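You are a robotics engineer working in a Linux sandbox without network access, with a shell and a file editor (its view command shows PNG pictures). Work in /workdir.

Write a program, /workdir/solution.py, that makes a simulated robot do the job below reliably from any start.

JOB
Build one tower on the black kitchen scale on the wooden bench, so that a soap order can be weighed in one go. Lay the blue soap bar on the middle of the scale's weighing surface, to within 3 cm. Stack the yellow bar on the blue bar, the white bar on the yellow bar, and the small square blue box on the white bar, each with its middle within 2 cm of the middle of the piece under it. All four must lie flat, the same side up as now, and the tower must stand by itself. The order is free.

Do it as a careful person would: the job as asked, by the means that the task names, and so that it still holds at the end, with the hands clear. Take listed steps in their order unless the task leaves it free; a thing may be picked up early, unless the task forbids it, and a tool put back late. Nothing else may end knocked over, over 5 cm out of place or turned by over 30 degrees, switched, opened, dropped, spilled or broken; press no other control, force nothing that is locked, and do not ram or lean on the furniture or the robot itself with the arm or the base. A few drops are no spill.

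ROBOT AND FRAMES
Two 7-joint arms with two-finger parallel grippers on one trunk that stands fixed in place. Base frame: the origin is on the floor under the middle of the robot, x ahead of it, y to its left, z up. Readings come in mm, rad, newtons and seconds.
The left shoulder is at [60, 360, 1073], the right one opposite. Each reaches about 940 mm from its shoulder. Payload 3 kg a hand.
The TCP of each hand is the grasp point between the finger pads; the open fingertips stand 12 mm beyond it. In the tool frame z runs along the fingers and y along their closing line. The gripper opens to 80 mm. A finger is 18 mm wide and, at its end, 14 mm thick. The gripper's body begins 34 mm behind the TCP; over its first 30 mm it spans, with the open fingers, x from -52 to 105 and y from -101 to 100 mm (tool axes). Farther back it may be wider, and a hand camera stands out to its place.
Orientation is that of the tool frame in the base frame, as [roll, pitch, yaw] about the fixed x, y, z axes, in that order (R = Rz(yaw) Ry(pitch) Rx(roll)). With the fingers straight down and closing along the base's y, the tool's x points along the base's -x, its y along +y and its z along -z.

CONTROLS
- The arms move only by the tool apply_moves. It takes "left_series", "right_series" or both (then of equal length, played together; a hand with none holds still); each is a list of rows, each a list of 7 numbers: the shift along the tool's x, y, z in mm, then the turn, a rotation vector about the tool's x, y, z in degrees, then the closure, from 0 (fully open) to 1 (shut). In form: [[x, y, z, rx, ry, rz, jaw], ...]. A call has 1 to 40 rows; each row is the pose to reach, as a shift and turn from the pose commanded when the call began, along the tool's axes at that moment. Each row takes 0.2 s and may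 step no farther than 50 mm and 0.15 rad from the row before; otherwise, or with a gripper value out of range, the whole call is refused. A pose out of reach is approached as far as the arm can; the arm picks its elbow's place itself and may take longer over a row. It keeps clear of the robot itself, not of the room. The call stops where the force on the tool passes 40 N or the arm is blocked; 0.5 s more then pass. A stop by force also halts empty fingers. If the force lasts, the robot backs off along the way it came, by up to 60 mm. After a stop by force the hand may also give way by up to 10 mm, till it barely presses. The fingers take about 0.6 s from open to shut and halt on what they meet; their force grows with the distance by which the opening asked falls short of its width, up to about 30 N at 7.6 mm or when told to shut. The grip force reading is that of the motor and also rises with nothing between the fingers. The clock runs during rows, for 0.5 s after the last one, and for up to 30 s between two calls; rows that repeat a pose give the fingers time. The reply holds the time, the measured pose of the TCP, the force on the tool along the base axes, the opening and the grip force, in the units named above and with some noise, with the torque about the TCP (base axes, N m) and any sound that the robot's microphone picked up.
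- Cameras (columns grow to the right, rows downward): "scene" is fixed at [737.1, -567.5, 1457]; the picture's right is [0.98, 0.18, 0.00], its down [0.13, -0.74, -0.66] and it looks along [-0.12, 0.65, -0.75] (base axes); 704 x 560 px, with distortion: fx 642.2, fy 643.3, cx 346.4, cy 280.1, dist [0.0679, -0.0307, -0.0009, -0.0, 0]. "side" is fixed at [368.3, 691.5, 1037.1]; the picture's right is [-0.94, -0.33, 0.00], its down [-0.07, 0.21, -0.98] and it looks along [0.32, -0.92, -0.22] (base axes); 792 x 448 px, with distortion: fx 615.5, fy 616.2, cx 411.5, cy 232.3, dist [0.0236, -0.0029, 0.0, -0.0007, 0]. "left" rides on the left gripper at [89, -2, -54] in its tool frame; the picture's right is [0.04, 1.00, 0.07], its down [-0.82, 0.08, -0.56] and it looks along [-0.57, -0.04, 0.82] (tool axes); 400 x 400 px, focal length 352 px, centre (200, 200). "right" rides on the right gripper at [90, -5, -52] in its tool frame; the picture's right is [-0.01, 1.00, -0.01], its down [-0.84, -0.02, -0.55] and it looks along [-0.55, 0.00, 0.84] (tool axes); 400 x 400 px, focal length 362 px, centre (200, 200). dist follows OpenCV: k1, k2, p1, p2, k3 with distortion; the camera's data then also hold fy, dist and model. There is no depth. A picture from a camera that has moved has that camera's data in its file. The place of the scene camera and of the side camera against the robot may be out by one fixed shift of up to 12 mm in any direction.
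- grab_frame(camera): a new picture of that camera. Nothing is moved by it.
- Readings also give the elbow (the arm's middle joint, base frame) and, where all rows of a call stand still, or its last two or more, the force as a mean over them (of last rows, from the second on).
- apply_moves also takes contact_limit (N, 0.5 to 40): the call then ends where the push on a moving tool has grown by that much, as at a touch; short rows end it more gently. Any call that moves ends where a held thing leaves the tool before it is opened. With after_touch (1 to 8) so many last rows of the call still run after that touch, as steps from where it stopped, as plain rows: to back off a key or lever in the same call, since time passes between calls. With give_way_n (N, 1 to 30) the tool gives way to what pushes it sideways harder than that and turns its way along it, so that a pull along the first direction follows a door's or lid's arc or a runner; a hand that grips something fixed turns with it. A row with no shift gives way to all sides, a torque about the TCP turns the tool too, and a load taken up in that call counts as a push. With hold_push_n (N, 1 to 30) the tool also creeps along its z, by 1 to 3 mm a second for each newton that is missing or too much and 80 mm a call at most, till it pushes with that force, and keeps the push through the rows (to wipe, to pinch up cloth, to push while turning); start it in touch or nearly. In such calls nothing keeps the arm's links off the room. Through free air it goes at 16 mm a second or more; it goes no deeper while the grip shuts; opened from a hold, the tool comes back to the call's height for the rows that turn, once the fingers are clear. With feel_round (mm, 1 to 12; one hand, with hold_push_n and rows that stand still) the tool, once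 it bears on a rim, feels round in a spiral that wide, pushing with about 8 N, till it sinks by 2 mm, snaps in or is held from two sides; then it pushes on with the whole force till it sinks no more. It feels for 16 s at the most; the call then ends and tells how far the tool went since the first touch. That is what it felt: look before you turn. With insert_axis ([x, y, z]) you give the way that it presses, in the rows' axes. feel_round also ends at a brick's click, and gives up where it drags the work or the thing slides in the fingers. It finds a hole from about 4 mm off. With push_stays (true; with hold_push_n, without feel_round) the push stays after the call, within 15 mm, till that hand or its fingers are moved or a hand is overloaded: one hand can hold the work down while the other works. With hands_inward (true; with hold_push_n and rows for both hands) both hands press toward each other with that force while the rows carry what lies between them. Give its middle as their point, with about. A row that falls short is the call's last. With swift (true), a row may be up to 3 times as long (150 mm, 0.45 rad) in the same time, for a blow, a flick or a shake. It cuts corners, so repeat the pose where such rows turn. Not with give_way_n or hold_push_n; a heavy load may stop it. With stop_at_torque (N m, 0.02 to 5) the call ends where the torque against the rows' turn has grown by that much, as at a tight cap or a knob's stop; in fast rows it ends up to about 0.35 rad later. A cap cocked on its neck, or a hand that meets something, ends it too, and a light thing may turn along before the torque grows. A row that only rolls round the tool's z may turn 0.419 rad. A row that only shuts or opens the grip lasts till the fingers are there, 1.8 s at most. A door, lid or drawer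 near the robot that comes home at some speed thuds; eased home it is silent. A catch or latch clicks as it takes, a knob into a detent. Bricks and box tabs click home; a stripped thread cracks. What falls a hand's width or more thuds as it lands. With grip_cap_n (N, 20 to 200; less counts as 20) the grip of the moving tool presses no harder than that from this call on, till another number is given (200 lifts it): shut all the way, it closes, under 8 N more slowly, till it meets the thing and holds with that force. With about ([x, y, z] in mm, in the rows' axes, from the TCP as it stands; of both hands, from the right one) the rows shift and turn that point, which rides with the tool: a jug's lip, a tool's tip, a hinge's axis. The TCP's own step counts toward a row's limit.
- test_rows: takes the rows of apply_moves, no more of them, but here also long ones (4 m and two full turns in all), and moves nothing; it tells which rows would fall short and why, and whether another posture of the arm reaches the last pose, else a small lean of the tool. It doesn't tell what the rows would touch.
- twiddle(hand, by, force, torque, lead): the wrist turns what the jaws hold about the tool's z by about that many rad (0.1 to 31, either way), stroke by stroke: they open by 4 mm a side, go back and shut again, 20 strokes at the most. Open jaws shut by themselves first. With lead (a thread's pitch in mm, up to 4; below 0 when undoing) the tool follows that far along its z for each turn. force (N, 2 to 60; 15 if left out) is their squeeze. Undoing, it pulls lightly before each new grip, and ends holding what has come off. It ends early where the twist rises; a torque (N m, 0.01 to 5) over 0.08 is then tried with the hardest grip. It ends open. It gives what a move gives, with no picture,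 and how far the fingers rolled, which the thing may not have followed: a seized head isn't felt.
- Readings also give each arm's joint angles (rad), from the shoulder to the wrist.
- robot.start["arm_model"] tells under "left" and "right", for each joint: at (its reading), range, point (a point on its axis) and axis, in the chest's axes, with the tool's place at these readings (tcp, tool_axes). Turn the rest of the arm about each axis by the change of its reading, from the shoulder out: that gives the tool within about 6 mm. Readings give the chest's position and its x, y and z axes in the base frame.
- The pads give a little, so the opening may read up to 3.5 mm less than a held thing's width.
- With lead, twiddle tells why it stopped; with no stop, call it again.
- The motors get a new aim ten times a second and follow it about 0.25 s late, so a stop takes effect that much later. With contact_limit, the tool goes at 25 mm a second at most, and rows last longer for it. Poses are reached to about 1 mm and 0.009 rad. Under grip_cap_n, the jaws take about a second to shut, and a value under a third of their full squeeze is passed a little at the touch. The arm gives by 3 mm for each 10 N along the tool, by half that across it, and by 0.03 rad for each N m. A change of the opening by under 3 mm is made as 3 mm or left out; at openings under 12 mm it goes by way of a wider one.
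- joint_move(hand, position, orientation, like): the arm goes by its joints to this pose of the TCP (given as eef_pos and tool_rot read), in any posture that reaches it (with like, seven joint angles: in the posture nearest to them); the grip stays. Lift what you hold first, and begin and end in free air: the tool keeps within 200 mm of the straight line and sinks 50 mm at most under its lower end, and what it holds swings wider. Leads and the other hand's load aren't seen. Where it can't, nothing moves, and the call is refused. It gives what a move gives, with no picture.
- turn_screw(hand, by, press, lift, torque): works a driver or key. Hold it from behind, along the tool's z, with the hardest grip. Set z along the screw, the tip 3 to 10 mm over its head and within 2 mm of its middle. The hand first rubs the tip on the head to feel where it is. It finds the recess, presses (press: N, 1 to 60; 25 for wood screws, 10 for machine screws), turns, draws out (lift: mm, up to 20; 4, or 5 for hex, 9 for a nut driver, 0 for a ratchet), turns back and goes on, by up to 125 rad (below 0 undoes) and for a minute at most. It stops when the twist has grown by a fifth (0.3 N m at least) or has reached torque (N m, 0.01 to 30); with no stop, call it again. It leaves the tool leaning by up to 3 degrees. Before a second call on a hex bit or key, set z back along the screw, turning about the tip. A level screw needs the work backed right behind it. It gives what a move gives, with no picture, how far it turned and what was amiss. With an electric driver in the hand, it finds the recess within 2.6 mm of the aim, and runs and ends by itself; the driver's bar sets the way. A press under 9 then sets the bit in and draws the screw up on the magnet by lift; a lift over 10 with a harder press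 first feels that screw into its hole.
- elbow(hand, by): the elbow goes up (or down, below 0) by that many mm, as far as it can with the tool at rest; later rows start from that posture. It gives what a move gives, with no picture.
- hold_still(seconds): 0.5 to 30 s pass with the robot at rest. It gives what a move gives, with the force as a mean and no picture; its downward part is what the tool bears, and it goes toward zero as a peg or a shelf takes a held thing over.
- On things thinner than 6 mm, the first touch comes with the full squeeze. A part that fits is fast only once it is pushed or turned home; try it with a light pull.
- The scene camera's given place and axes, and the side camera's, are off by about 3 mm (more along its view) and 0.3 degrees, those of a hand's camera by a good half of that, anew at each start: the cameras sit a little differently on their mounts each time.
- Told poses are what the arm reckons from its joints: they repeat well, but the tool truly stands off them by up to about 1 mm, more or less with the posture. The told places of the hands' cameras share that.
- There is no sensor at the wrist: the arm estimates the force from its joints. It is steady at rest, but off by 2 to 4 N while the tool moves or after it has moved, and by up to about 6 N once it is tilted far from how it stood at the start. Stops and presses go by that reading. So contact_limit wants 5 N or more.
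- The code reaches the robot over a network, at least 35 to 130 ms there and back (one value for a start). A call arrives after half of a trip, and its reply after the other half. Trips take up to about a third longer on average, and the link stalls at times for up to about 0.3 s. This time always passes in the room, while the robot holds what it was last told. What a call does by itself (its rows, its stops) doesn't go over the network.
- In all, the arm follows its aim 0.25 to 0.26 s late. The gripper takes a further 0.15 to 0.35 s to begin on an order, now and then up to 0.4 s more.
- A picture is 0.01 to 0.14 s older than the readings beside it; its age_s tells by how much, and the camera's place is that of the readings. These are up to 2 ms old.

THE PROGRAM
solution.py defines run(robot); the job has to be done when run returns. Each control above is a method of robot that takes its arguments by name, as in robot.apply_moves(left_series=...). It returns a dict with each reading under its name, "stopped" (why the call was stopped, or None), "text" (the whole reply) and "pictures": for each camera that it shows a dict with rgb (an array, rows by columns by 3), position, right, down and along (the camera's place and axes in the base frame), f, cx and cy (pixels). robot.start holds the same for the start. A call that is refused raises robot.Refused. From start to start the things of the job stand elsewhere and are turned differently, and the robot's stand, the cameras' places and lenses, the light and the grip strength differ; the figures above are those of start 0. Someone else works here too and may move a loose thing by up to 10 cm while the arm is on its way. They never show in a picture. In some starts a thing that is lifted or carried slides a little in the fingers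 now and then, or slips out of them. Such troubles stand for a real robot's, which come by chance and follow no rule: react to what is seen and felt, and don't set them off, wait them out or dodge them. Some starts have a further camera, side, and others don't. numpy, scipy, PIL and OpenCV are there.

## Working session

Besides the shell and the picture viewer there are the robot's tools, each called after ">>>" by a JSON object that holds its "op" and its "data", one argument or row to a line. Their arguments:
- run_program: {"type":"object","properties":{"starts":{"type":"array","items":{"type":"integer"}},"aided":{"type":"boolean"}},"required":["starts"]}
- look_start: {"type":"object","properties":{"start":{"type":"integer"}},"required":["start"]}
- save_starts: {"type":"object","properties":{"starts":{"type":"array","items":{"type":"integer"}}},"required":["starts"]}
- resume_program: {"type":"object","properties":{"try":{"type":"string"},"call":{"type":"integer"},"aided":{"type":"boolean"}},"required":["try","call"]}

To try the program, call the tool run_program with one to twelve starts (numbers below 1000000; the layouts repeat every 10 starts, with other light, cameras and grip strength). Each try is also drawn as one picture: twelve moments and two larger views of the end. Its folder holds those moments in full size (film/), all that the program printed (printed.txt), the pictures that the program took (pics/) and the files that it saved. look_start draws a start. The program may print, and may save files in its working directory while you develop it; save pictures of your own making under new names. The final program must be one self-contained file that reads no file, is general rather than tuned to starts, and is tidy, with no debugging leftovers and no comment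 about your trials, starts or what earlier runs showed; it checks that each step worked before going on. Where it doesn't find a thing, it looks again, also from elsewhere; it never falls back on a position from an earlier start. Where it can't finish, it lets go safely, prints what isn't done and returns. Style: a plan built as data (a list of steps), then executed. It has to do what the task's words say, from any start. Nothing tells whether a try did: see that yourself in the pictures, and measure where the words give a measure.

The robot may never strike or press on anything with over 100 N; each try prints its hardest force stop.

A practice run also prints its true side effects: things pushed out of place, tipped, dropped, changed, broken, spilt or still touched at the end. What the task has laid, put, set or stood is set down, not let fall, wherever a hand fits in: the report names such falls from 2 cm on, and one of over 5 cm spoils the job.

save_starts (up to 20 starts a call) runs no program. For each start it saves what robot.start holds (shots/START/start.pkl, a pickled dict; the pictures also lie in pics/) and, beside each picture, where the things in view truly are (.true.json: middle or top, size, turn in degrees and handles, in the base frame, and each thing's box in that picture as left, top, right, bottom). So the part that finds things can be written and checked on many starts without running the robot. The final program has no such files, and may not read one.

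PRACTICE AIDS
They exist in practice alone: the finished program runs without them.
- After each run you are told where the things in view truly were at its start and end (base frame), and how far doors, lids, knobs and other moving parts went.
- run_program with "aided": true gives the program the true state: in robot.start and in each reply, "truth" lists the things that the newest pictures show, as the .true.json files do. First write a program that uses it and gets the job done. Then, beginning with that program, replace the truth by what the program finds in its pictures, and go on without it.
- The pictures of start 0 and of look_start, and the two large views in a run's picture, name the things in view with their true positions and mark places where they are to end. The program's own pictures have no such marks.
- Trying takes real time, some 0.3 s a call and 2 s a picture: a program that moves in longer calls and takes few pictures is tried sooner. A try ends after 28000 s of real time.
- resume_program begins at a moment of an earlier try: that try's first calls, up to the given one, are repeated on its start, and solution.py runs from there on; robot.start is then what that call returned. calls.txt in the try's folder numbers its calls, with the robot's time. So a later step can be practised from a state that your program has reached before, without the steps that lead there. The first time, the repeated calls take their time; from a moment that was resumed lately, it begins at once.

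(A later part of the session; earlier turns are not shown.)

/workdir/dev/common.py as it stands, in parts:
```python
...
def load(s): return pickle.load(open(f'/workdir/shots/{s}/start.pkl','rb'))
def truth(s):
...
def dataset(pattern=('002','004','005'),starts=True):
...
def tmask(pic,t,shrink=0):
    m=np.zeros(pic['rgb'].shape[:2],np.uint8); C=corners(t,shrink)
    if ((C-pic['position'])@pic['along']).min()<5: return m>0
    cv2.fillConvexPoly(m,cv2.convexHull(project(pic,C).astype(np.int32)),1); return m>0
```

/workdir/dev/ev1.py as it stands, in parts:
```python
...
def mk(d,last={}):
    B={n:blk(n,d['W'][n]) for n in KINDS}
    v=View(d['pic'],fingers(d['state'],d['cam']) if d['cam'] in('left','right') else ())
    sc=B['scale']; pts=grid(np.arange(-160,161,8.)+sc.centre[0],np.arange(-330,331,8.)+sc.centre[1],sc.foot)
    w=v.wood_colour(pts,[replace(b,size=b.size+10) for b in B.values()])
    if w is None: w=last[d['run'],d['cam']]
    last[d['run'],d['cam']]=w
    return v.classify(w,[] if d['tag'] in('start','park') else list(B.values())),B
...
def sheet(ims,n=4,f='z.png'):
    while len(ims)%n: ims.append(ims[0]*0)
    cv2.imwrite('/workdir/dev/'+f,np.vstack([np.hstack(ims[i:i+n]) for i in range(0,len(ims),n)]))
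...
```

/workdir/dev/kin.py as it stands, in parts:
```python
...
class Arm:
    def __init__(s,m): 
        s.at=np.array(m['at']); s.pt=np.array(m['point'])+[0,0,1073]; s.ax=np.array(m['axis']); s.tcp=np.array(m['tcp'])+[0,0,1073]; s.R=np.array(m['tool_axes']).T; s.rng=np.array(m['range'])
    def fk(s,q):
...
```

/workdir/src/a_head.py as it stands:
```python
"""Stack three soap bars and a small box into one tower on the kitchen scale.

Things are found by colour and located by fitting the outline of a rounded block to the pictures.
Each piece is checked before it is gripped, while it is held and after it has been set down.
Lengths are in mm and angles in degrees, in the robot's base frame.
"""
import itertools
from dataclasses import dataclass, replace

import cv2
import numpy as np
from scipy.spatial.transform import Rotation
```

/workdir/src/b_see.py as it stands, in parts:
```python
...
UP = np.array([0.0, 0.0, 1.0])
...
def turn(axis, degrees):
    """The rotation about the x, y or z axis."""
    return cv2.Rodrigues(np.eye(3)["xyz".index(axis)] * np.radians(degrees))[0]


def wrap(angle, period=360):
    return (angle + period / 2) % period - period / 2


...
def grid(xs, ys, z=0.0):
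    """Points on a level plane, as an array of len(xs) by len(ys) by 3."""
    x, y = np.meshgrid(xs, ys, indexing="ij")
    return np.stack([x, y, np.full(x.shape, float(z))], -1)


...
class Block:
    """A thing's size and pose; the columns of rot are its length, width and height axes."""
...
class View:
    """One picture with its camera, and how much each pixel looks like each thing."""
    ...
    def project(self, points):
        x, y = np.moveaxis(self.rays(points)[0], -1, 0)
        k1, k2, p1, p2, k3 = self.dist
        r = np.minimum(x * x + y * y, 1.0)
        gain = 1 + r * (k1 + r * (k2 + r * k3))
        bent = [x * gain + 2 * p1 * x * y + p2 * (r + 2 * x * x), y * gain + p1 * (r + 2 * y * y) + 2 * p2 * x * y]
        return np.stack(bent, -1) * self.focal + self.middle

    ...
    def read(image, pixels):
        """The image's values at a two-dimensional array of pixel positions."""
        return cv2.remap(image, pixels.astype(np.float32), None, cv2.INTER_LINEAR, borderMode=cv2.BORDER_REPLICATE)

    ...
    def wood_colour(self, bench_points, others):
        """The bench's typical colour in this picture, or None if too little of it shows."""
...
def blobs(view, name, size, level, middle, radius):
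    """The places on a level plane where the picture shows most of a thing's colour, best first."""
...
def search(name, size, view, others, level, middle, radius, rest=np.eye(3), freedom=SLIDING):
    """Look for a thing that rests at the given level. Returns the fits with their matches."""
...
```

View /workdir/start0/pics/000_scene.png

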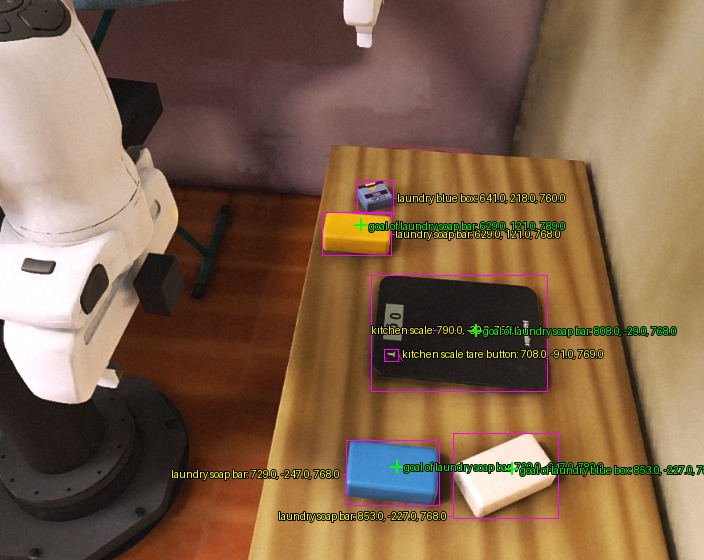

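```bash
cd /workdir/dev && cat > t1.py <<'E'
from ev1 import *
D=[d for d in dataset() if d['cam']=='scene' and d['tag'] in('start','park')]
ims=[]
for d in D:
    if d['run'] not in('s16','s1','s6','s26','s36','s3','s21','s11'): continue
    v,B=mk(d)
    c=v.project(B['box'].centre).astype(int)
    crop=lambda a:cv2.resize(a[c[1]-30:c[1]+30,c[0]-30:c[0]+30],(240,240),interpolation=cv2.INTER_NEAREST)
    g=lambda m:cv2.cvtColor((m*255).astype(np.uint8),cv2.COLOR_GRAY2BGR)
    im=np.hstack([crop(d['pic']['rgb'][...,::-1].copy()),crop(g(v.maps['box'])),crop(g(v.telling['box']))]); cv2.putText(im,d['run'],(3,12),0,.45,(0,255,0)); ims.append(im)
    sc=B['scale']; pts=grid(np.arange(-160,161,8.)+sc.centre[0],np.arange(-330,331,8.)+sc.centre[1],sc.foot)
    np.set_printoptions(precision=2)
    m=tmask(d['pic'],d['W']['box'],3); col=v.colour[m]
    print(d['run'],v.wood_colour(pts,[replace(b,size=b.size+10) for b in B.values()]),np.percentile(col,[10,50,90],axis=0).T.ravel())
sheet(ims,2)
E
python3 t1.py
```

```text
s1 [ -0.49  -0.43 142.31] [ -0.46  -0.18  -0.    -0.36  -0.23   0.16  94.74 141.25 156.46]
s3 [ -0.33  -0.44 110.31] [ -0.29   0.04   0.14  -0.1    0.15   0.19  43.23  82.58 128.28]
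s6 [ -0.33  -0.39 106.13] [ -0.18   0.01   0.14  -0.05   0.16   0.22  41.73 101.36 153.4 ]
s11 [ -0.41  -0.74 190.6 ] [ -0.23  -0.05   0.03  -0.1    0.01   0.09  83.96 199.83 231.19]
s16 [ -0.42  -0.51 136.02] [ -0.34  -0.14  -0.    -0.17   0.15   0.26  37.97 104.85 168.23]
s21 [ -0.42  -0.6  120.7 ] [ -0.34  -0.1   -0.01  -0.22   0.11   0.17  52.67 106.2  140.68]
s26 [-0.19 -0.61 91.61] [ -0.17   0.     0.1   -0.09   0.12   0.24  28.18  88.67 129.19]
s36 [ -0.42  -0.37 150.21] [ -0.21  -0.07   0.01  -0.13   0.1    0.18 154.12 196.57 239.94]
```

View /workdir/dev/z.png

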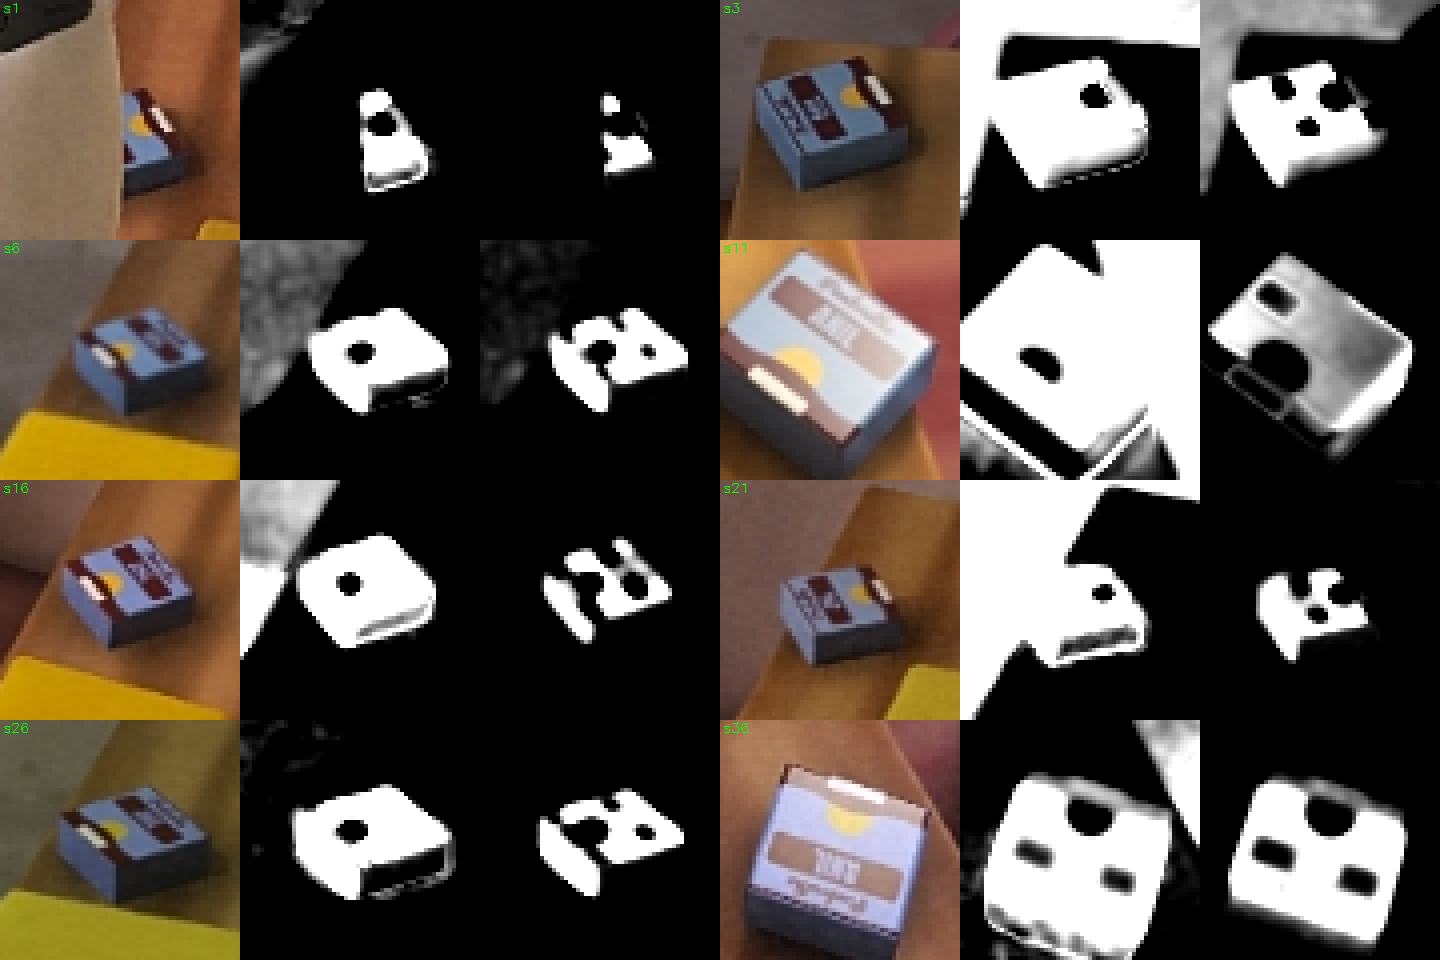

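```bash
cd /workdir/dev && cat > t1.py <<'E'
from ev1 import *
D=[d for d in dataset() if d['cam']=='scene' and d['run']=='s16']
d=D[0]; v,B=mk(d); t=B['box']
print(t.centre, blobs(v,'box',t.size,t.centre[2],(750,0),520))
for b,q in search('box',t.size,v,[],t.foot,(750,0),520): print(b.centre,q)
E
python3 t1.py; cat /workdir/runs/005_start2/calls.txt | head -20; ls /workdir/runs/005_start2 /workdir/runs/005_start2/film
```

```text
[581. 193. 754.] [[ 598. -264.  754.]
 [ 650. -264.  754.]
 [ 378. -248.  754.]
 [ 274. -320.  754.]
 [ 582.  200.  754.]
 [ 358.  -80.  754.]
 [ 278. -168.  754.]
 [ 262. -100.  754.]
 [ 286.  -36.  754.]
 [ 366. -160.  754.]
 [ 402. -388.  754.]
 [ 350. -332.  754.]]
[ 600.2 -259.8  754. ] 0.4666666666666667
[ 657.2 -277.3  754. ] 0.5083333333333333
[ 411.2 -264.   754. ] 0.325
[ 282.2 -318.9  754. ] 0.325
1 3.2 s apply_moves
2 6.3 s apply_moves
3 9.5 s apply_moves
4 12.8 s apply_moves
5 12.8 s grab_frame
6 14.8 s apply_moves
7 14.8 s grab_frame
8 16.2 s apply_moves
9 16.2 s grab_frame
10 19.4 s apply_moves
11 19.5 s grab_frame
12 21.3 s apply_moves
13 22.4 s apply_moves
14 22.5 s grab_frame
15 25.1 s apply_moves
16 25.1 s grab_frame
17 25.2 s grab_frame
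18 26.0 s apply_moves
19 28.5 s apply_moves
20 28.6 s grab_frame
/workdir/runs/005_start2:
calls.txt
film
film.png
log.pkl
out.txt
pics
printed.txt
solution.py

/workdir/runs/005_start2/film:
00_0s.png
01_13s.png
02_19s.png
03_31s.png
04_42s.png
05_47s.png
06_57s.png
07_70s.png
08_76s.png
09_93s.png
10_100s.png
11_104s.png
```

```bash
cd /workdir && cat > src/c_arm.py <<'E'

# ---------------------------------------------------------------------------- hands and arms


@dataclass(frozen=True, eq=False)
class Pose:
    """The place of the TCP and the tool's axes."""
    at: np.ndarray
    rot: np.ndarray

    def shifted(self, by):
        return Pose(self.at + by, self.rot)

    def back(self, distance):
        return self.shifted(-distance * self.rot[:, 2])

    def at_height(self, z):
        return self.shifted((z - self.at[2]) * UP)

    def turn_to(self, other):
        """The rotation vector, in degrees about the tool's axes, that leads to the other pose."""
        return Rotation.from_matrix(self.rot.T @ other.rot).as_rotvec(degrees=True)

    def towards(self, other, step, angle):
        """Evenly spaced poses on the straight way to the other pose."""
        shift, twist = other.at - self.at, self.turn_to(other)
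        count = int(max(np.linalg.norm(shift) / step, np.linalg.norm(twist) / angle)) + 1
        return [Pose(self.at + share * shift, self.rot @ cv2.Rodrigues(np.radians(share * twist))[0])
                for share in np.arange(1, count + 1) / count]

    def inside(self, block):
        """The block in the tool's frame."""
        return replace(block, centre=(block.centre - self.at) @ self.rot, rot=self.rot.T @ block.rot)

    def outside(self, block):
        """The block, given in the tool's frame, in the base frame."""
        return replace(block, centre=self.rot @ block.centre + self.at, rot=self.rot @ block.rot)


def attitude(heading, lean):
    """Fingers down and leaning towards the heading, with the camera on that side, where it looks straight down."""
    return turn("z", heading) @ turn("y", -lean) @ np.diag([1.0, -1.0, -1.0])


class Arm:
    """The arm's kinematics, to tell beforehand whether a path can be followed."""

    def __init__(self, model, chest, axes):
        self.zero, self.limits = np.array(model["at"]), np.array(model["range"])
        self.points, self.axes = np.array(model["point"]) @ axes + chest, np.array(model["axis"]) @ axes
        self.tool = Pose(np.array(model["tcp"]) @ axes + chest, (np.array(model["tool_axes"]) @ axes).T)

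    def forward(self, joints):
        """The tool's pose, the joints' places and the Jacobian (in m and rad)."""
        rot, shift, points, axes = np.eye(3), np.zeros(3), [], []
        for point, axis, angle in zip(self.points, self.axes, joints - self.zero):
            points.append(rot @ point + shift)
            axes.append(rot @ axis)
            swing = cv2.Rodrigues(axes[-1] * angle)[0]
            rot, shift = swing @ rot, swing @ (shift - points[-1]) + points[-1]
        pose, points = Pose(rot @ self.tool.at + shift, rot @ self.tool.rot), np.array(points)
        return pose, points, np.hstack([np.cross(axes, pose.at - points) / 1000, axes]).T

    def follow(self, joints, path):
        """The postures along the path if the joints move as little as they can, or None if it gets strained."""
        postures = []
        for aim in path:
            for _ in range(3):
                pose, points, jacobian = self.forward(joints)
                miss = np.concatenate([(aim.at - pose.at) / 1000, pose.rot @ np.radians(pose.turn_to(aim))])
                joints = joints + jacobian.T @ np.linalg.solve(jacobian @ jacobian.T + 1e-5 * np.eye(6), miss)
            postures.append((joints,np.linalg.svd(jacobian)[1][-1],np.linalg.norm(miss)))
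        return postures
E
cd dev && cat > post.py <<'E'
from common import *
import time,sys
exec(''.join(open('/workdir/src/'+f).read() for f in('a_head.py','b_see.py','c_arm.py')))
np.set_printoptions(precision=2,suppress=True,linewidth=170)
d=load(0); A={h:Arm(d['arm_model'][h],np.array(d['chest position']),np.array(d['chest axes'])) for h in('left','right')}
if __name__=='__main__':
  for s in range(10):
    t=truth(s); print(s,' '.join(f"{n} {np.round(t[n].get('centre',t[n].get('top'))[:2]).astype(int)} {t[n]['yaw']:.0f}" for n in ['pan','blue','yellow','white','box'] if n in t))
  a=A['right']
  for x,z,lean,head in [(440,1020,20,0),(480,1000,20,0),(480,1000,20,-15)]:
    P=Pose(np.array([x,-330.,z]),attitude(head,lean))
    for q1 in(0,-.4,-.8,-1.2):
      for q2 in (-.5,.5):
        q=np.array([q1,q2,-q1,2.5,0,1.2,-3.0])
        q,sv,m=a.follow(q,[P]*4)[-1]
        print(x,z,head,q,round(sv,3),round(m,4),'elbow',a.forward(q)[1][3].round())
E
python3 post.py
```

```text
0 pan [808 -29] -86 blue [ 729 -247] -176 yellow [629 121] -176 white [ 853 -227] -146 box [641 218] -149
1 pan [785 -50] -92 blue [ 636 -212] 178 yellow [678 147] 178 white [ 794 -240] -152 box [583 231] 125
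2 pan [774 -71] -88 blue [ 603 -227] -178 yellow [712 121] -178 white [ 871 -220] -148 box [606 194] -154
3 pan [810   8] -86 blue [ 654 -164] -176 yellow [660 177] -176 white [ 864 -151] -146 box [582 329] 123
4 pan [ 795 -139] -94 blue [ 709 -332] 176 yellow [659  40] 176 white [ 850 -297] -154 box [606 123] 174
5 pan [800 -46] -89 blue [ 683 -255] -179 yellow [685 147] -179 white [ 848 -238] -149 box [668 236] 78
6 pan [761 -86] -93 blue [ 631 -278] 177 yellow [598  84] 177 white [ 811 -276] -153 box [581 193] -45
7 pan [760 -26] -89 blue [ 569 -178] -179 yellow [619 151] -179 white [ 825 -217] -149 box [647 233] 93
8 pan [791  20] -87 blue [ 768 -198] -177 yellow [644 193] -177 white [ 886 -151] -147 box [574 290] -91
9 pan [761 -22] -89 blue [ 572 -152] -179 yellow [640 156] -179 white [ 828 -178] -149 box [561 278] 144
440 1020 0 [ 0.05 -0.61  0.04  2.91 -0.01  0.49 -3.05] 0.167 0.0 elbow [ -54. -362. 1379.]
440 1020 0 [ 0.04 -0.61  0.05  2.91 -0.    0.49 -3.05] 0.167 0.0 elbow [ -54. -360. 1379.]
440 1020 0 [-0.16 -0.63  0.3   2.9   0.28  0.51 -3.25] 0.163 0.0 elbow [ -57. -317. 1375.]
440 1020 0 [-0.35 -0.67  0.52  2.89  0.53  0.56 -3.42] 0.155 0.0 elbow [ -58. -274. 1365.]
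440 1020 0 [-0.34 -0.67  0.51  2.89  0.51  0.56 -3.41] 0.156 0.0 elbow [ -58. -276. 1366.]
440 1020 0 [-0.24 -0.64  0.39  2.9   0.38  0.53 -3.32] 0.16 0.0 elbow [ -57. -299. 1372.]
440 1020 0 [-0.33 -0.67  0.51  2.89  0.51  0.56 -3.41] 0.156 0.0 elbow [ -58. -276. 1366.]
440 1020 0 [-0.63  2.17 -0.57  4.33  0.74  2.3  -2.69] 0.146 0.0022 elbow [ 213. -526.  837.]
480 1000 0 [ 0.03 -0.41  0.05  2.82 -0.02  0.38 -3.04] 0.185 0.0 elbow [  10. -358. 1396.]
480 1000 0 [ 0.02 -0.41  0.06  2.82 -0.01  0.38 -3.05] 0.185 0.0 elbow [  10. -357. 1396.]
480 1000 0 [-0.2  -0.42  0.33  2.81  0.24  0.39 -3.23] 0.172 0.0 elbow [   7. -322. 1393.]
480 1000 0 [-0.42 -0.47  0.58  2.8   0.49  0.43 -3.4 ] 0.156 0.0 elbow [   5. -286. 1386.]
480 1000 0 [-0.41 -0.46  0.56  2.8   0.47  0.43 -3.39] 0.157 0.0 elbow [   5. -288. 1387.]
480 1000 0 [-0.53 -0.5   0.7   2.79  0.61  0.46 -3.49] 0.149 0.0 elbow [   4. -266. 1381.]
480 1000 0 [-0.46 -0.48  0.62  2.8   0.53  0.44 -3.43] 0.154 0.0 elbow [   5. -279. 1385.]
480 1000 0 [ 11.56   8.02 -14.68   3.25   0.94   1.96   4.68] 0.075 1.1791 elbow [ 172. -667. 1064.]
480 1000 -15 [-0.09 -0.41  0.2   2.81 -0.11  0.41 -2.69] 0.167 0.0 elbow [  10. -339. 1395.]
480 1000 -15 [-0.08 -0.41  0.18  2.81 -0.12  0.41 -2.68] 0.167 0.0 elbow [  10. -341. 1395.]
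480 1000 -15 [-0.33 -0.44  0.48  2.8   0.16  0.42 -2.88] 0.151 0.0 elbow [   6. -301. 1390.]
480 1000 -15 [-0.54 -0.5   0.72  2.79  0.43  0.45 -3.07] 0.142 0.0 elbow [   3. -263. 1380.]
480 1000 -15 [-0.54 -0.5   0.72  2.79  0.43  0.45 -3.07] 0.141 0.0 elbow [   3. -263. 1380.]
480 1000 -15 [-0.68 -0.57  0.88  2.77  0.62  0.5  -3.2 ] 0.138 0.0 elbow [   1. -231. 1367.]
480 1000 -15 [-0.61 -0.54  0.81  2.78  0.53  0.47 -3.14] 0.139 0.0 elbow [   2. -247. 1374.]
480 1000 -15 [-20.14 -26.43   9.45   6.18  20.28  14.73   9.6 ] 0.008 2.4282 elbow [ -31.  -46. 1079.]
```

```bash
cd /workdir/dev && cat > post2.py <<'E'
from post import *
def blk(n,t): return Block(n,np.array(KINDS[n].size,float),np.array(t['centre'],float),turn('z',t['yaw']+(90 if n=='scale' else 0)))
def ready(h,q1):
    a=A['right']; P=Pose(np.array([450,-340.,1020]),attitude(0,0))
    q=np.array([0,-.3,0,2.6,0,.8,-3.1]); q=a.follow(q,[P]*4)[-1][0]
    for i in range(abs(q1)):
        J=a.forward(q)[2]; n=np.linalg.svd(J)[2][-1]; n*=np.sign(n[0])*np.sign(q1); q=a.follow(q+n*.1,[P])[-1][0]
    return q
for k in(-9,-6,-3,0,3,6,9): print(k,ready('right',k),A['right'].forward(ready('right',k))[1][3].round())
def sim(h,q,g,p):
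    a=A[h]; over=p.at[2]+20
    way=[a.forward(q)[0],g.back(170),g,g.at_height(over),p.at_height(over),p,p.back(100),a.forward(q)[0]]
    path=[x for u,v in zip(way,way[1:]) for x in u.towards(v,40,8)]
    r=a.follow(q,path); Q=np.array([x[0] for x in r]); m=np.minimum(Q-a.limits[:,0],a.limits[:,1]-Q)
    return f"{m.min():.2f}j{m.min(0).argmin()+1}/{min(x[1] for x in r):.3f}" if max(x[2] for x in r)<.003 else '   --------  '
for s in (0,2,4,8,9):
    t=truth(s); pan=np.array(t['pan']['top'])
    for i,n in enumerate(['blue','yellow','white','box']):
        b=blk(n,t[n]); h='right' if b.centre[1]<0 or s==4 else 'left'
        for lean in(15,20,30):
            g=Pose(np.array([*b.centre[:2],b.foot+22]),attitude(wrap(b.yaw,KINDS[n].symmetry),lean))
            p=Pose(pan+[0,0,22+36*i],attitude(wrap(t['pan']['yaw']+90,180),lean))
            print(s,n.ljust(6),h[0],lean,'  '.join(sim(h,ready(h,k),g,p) for k in(-6,-3,0,3,6,9)))
E
python3 post2.py
```

```text
-9 [-0.54 -0.49  0.58  2.63  0.33  0.96 -3.35] [   7. -275. 1384.]
-6 [-0.35 -0.45  0.4   2.64  0.21  0.93 -3.26] [   6. -306. 1391.]
-3 [-0.16 -0.43  0.21  2.64  0.11  0.92 -3.18] [   6. -333. 1394.]
0 [ 0.03 -0.42  0.02  2.64  0.01  0.92 -3.1 ] [   7. -360. 1395.]
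3 [ 0.22 -0.42 -0.17  2.64 -0.09  0.92 -3.02] [   9. -386. 1395.]
6 [ 0.41 -0.44 -0.36  2.64 -0.19  0.93 -2.94] [  11. -413. 1392.]
9 [ 0.6  -0.48 -0.54  2.63 -0.3   0.95 -2.86] [  15. -442. 1386.]
0 blue   r 15 0.39j7/0.080  0.40j4/0.081  0.40j4/0.081  0.40j4/0.081  0.40j4/0.081  0.25j7/0.080
0 blue   r 20 0.39j7/0.094  0.40j4/0.095  0.40j4/0.095  0.40j4/0.096  0.40j4/0.095  0.22j7/0.095
0 blue   r 30 0.32j7/0.066  0.40j4/0.070  0.40j4/0.078  0.40j4/0.091  0.41j4/0.086  0.29j7/0.070
0 yellow l 15 0.25j7/0.029  0.37j7/0.030  0.40j4/0.031  0.40j4/0.031  0.40j4/0.032  0.40j4/0.032
0 yellow l 20    --------    0.31j7/0.059  0.40j4/0.059  0.40j4/0.060  0.40j4/0.060  0.40j4/0.060
0 yellow l 30    --------       --------    0.24j7/0.062  0.36j4/0.087  0.36j4/0.082  0.37j4/0.061
0 white  r 15 0.16j7/0.089  0.07j7/0.090  -0.03j7/0.090  -0.12j7/0.089  -0.21j7/0.089  -0.29j7/0.077
0 white  r 20 0.10j7/0.104  -0.01j7/0.104  -0.12j7/0.104  -0.22j7/0.104  -0.32j7/0.103     --------  
0 white  r 30 -0.11j7/0.122  -0.27j7/0.120  -0.42j7/0.102  -0.55j7/0.060     --------    -0.74j7/0.063
0 box    l 15    --------    0.30j7/0.040  0.40j4/0.040  0.40j4/0.041  0.40j4/0.041  0.40j4/0.041
0 box    l 20 0.41j4/0.049  0.24j7/0.066  0.36j7/0.067  0.40j4/0.067  0.40j4/0.067  0.40j4/0.067
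0 box    l 30    --------       --------    0.24j7/0.063  0.36j7/0.095  0.38j4/0.095  0.39j4/0.096
2 blue   r 15 0.29j7/0.085  0.40j4/0.111  0.40j4/0.126  0.40j4/0.127  0.40j4/0.127  0.41j4/0.106
2 blue   r 20    --------    0.31j7/0.067  0.37j4/0.078  0.38j4/0.089  0.38j4/0.095  0.38j4/0.081
2 blue   r 30    --------       --------       --------       --------       --------       --------  
2 yellow l 15 0.34j7/0.051  0.40j4/0.052  0.40j4/0.052  0.40j4/0.052  0.40j4/0.052  0.41j4/0.052
2 yellow l 20 0.31j7/0.071  0.40j4/0.072  0.40j4/0.072  0.40j4/0.072  0.40j4/0.072  0.41j4/0.072
2 yellow l 30    --------    0.33j7/0.093  0.40j4/0.094  0.40j4/0.094  0.40j4/0.095  0.40j4/0.096
2 white  r 15 0.19j7/0.066  0.12j7/0.066  0.03j7/0.066  -0.05j7/0.066  -0.14j7/0.066  -0.22j7/0.065
2 white  r 20 0.17j7/0.083  0.06j7/0.083  -0.04j7/0.083  -0.15j7/0.083  -0.24j7/0.082     --------  
2 white  r 30 0.01j7/0.104  -0.15j7/0.104  -0.31j7/0.094  -0.44j7/0.057     --------    -0.65j7/0.066
2 box    l 15    --------    0.28j7/0.059  0.40j7/0.059  0.40j4/0.059  0.40j4/0.059  0.40j4/0.059
2 box    l 20    --------       --------    0.34j7/0.079  0.39j4/0.079  0.39j4/0.079  0.40j4/0.079
2 box    l 30    --------       --------       --------    0.33j7/0.097  0.35j4/0.103  0.35j4/0.103
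4 blue   r 15 0.39j7/0.129  0.40j4/0.129  0.40j4/0.130  0.40j4/0.130  0.38j7/0.130  0.21j7/0.112
4 blue   r 20 0.38j7/0.121  0.40j4/0.137  0.40j4/0.138  0.40j4/0.139  0.40j7/0.137  0.19j7/0.100
4 blue   r 30    --------    0.36j7/0.045  0.37j6/0.056  0.37j6/0.065  0.37j6/0.070  0.37j6/0.055
4 yellow r 15 0.22j7/0.082  0.33j7/0.131  0.40j4/0.133  0.40j4/0.133  0.40j4/0.133  0.40j4/0.133
4 yellow r 20 0.18j7/0.056  0.29j7/0.108  0.39j7/0.140  0.40j4/0.141  0.40j4/0.142  0.40j4/0.142
4 yellow r 30    --------    0.22j7/0.061  0.32j7/0.102  0.39j4/0.134  0.39j4/0.140  0.40j4/0.143
4 white  r 15 0.21j7/0.106  0.11j7/0.106  0.02j7/0.106  -0.08j7/0.106  -0.18j7/0.105  -0.26j7/0.064
4 white  r 20 0.16j7/0.117  0.04j7/0.117  -0.07j7/0.117  -0.18j7/0.116  -0.29j7/0.090     --------  
4 white  r 30 -0.05j7/0.132  -0.23j7/0.120  -0.38j7/0.080     --------       --------    -0.72j7/0.074
4 box    r 15 0.20j7/0.076  0.32j7/0.130  0.40j4/0.134  0.40j4/0.135  0.40j4/0.135  0.40j4/0.134
4 box    r 20    --------    0.28j7/0.108  0.39j7/0.143  0.40j4/0.144  0.40j4/0.145  0.40j4/0.144
4 box    r 30    --------    0.21j7/0.052  0.32j7/0.103  0.38j4/0.146  0.38j4/0.147  0.39j4/0.146
8 blue   r 15 0.39j7/0.067  0.40j4/0.068  0.40j4/0.068  0.40j4/0.068  0.40j4/0.068  0.41j4/0.068
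8 blue   r 20 0.38j7/0.084  0.40j4/0.084  0.40j4/0.084  0.40j4/0.085  0.40j4/0.085  0.41j4/0.084
8 blue   r 30 0.34j7/0.092  0.40j4/0.101  0.40j4/0.103  0.40j4/0.105  0.40j4/0.106  0.42j4/0.101
8 yellow l 15 0.30j7/0.095  0.40j4/0.095  0.40j4/0.096  0.40j4/0.096  0.40j4/0.096  0.40j4/0.096
8 yellow l 20 0.23j7/0.075  0.35j7/0.107  0.40j4/0.107  0.40j4/0.108  0.40j4/0.108  0.40j4/0.108
8 yellow l 30    --------       --------       --------       --------       --------       --------  
8 white  r 15    --------       --------       --------       --------       --------       --------  
8 white  r 20 0.20j7/0.028  0.15j7/0.028  0.08j7/0.029  -0.02j7/0.028  -0.11j7/0.028  -0.19j7/0.027
8 white  r 30 0.16j7/0.070  0.03j7/0.070  -0.12j7/0.070  -0.26j7/0.069  -0.38j7/0.041  -0.48j7/0.043
8 box    l 15 0.31j7/0.063  0.37j4/0.083  0.37j4/0.100  0.37j4/0.100  0.37j4/0.095  0.16j7/0.069
8 box    l 20    --------       --------    0.30j4/0.048  0.30j4/0.058  0.30j4/0.060  0.31j4/0.046
8 box    l 30    --------       --------       --------       --------       --------       --------  
9 blue   r 15 0.21j7/0.067  0.33j7/0.102  0.39j4/0.120  0.39j4/0.120  0.39j4/0.121  0.40j4/0.121
9 blue   r 20    --------    0.21j7/0.062  0.33j7/0.085  0.36j4/0.079  0.37j4/0.094  0.37j4/0.103
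9 blue   r 30 -0.07j3/0.047     --------       --------       --------       --------    0.28j4/0.073
9 yellow l 15 0.30j7/0.104  0.40j4/0.104  0.40j4/0.105  0.40j4/0.105  0.40j4/0.105  0.40j4/0.104
9 yellow l 20 0.24j7/0.073  0.36j7/0.113  0.40j4/0.115  0.40j4/0.115  0.40j4/0.116  0.40j4/0.116
9 yellow l 30    --------       --------       --------       --------    0.36j4/0.057     --------  
9 white  r 15 0.33j7/0.110  0.23j7/0.110  0.13j7/0.111  0.04j7/0.110  -0.07j7/0.110  -0.16j7/0.083
9 white  r 20 0.29j7/0.120  0.17j7/0.121  0.06j7/0.121  -0.05j7/0.120  -0.16j7/0.105  -0.27j7/0.051
9 white  r 30 0.14j7/0.136  -0.04j7/0.135  -0.21j7/0.093  -0.36j7/0.050     --------    -0.61j7/0.064
9 box    l 15 -0.34j7/0.107  -0.55j7/0.106  -0.78j7/0.092  -0.94j7/0.090  -1.04j7/0.046     --------  
9 box    l 20 -1.09j7/0.059  -1.27j7/0.059  -1.31j7/0.077     --------       --------       --------  
9 box    l 30    --------       --------       --------    -1.51j1/0.046  -1.42j1/0.054  -1.30j1/0.057
```

```bash
cd /workdir/dev && cat > t2.py <<'E'
from ev1 import *
D=[d for d in dataset(starts=False) if d['cam']=='scene' and d['tag'].endswith('over')]
print(len(D))
ims=[]
for d in D[:32]:
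    v=View(d['pic']); c=np.clip(v.project(np.array(d['W']['pan']['top'])+[0,0,50]).astype(int),120,[584,440])
    im=cv2.resize(d['pic']['rgb'][c[1]-120:c[1]+120,c[0]-120:c[0]+120,::-1],(200,200)); cv2.putText(im,d['run'][4:]+d['tag'][:5],(3,12),0,.45,(0,255,0)); ims.append(im)
sheet(ims,8)
import pickle,glob
for p in sorted(glob.glob('/workdir/runs/005*/log.pkl'))[:6]:
    prev=None; o=[]
    for tag,c,r in pickle.load(open(p,'rb')):
        if c!='scene' and tag.endswith(('over','set')):
            o.append(f"{tag[0]}{tag.split()[1][0]} {r['state'][c+'_ft_force'][2]} {r['state'][c+'_gripper_force']}")
    print(o)
E
python3 t2.py
```

```text
49
['bo -3.3 33.6', 'bs -2.3 34.1', 'yo -2.6 33.9', 'ys 0.8 33.8', 'wo -3.6 34.0', 'ws -0.5 34.3', 'bo -1.7 32.2', 'bs 0.4 31.9']
['bo -3.3 34.1', 'bs -1.8 34.0', 'yo -2.8 34.0', 'ys -0.8 34.2', 'wo -3.8 34.3', 'ws -3.3 33.5', 'bo -0.8 30.9', 'bs 1.2 31.1']
['bo -2.6 34.4', 'bs -1.8 33.8', 'yo -3.1 34.7', 'ys -0.4 33.5', 'wo -2.2 33.8', 'ws -1.4 33.4', 'bo -1.0 31.3', 'bs 0.6 31.6']
['bo -4.5 22.1', 'bs -1.7 22.1']
['bo -1.3 25.8', 'bs 0.1 26.2', 'yo -1.6 25.8', 'ys 0.7 25.8', 'wo -0.7 26.0', 'ws -0.3 26.4', 'bo -0.2 25.7', 'bs -0.2 25.3']
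['bo -3.6 43.5', 'bs -1.7 44.4', 'yo -3.6 43.9', 'ys -1.8 44.0', 'wo -4.0 43.7', 'ws 0.2 43.4', 'bo -2.6 36.6', 'bs -1.3 36.7']
```

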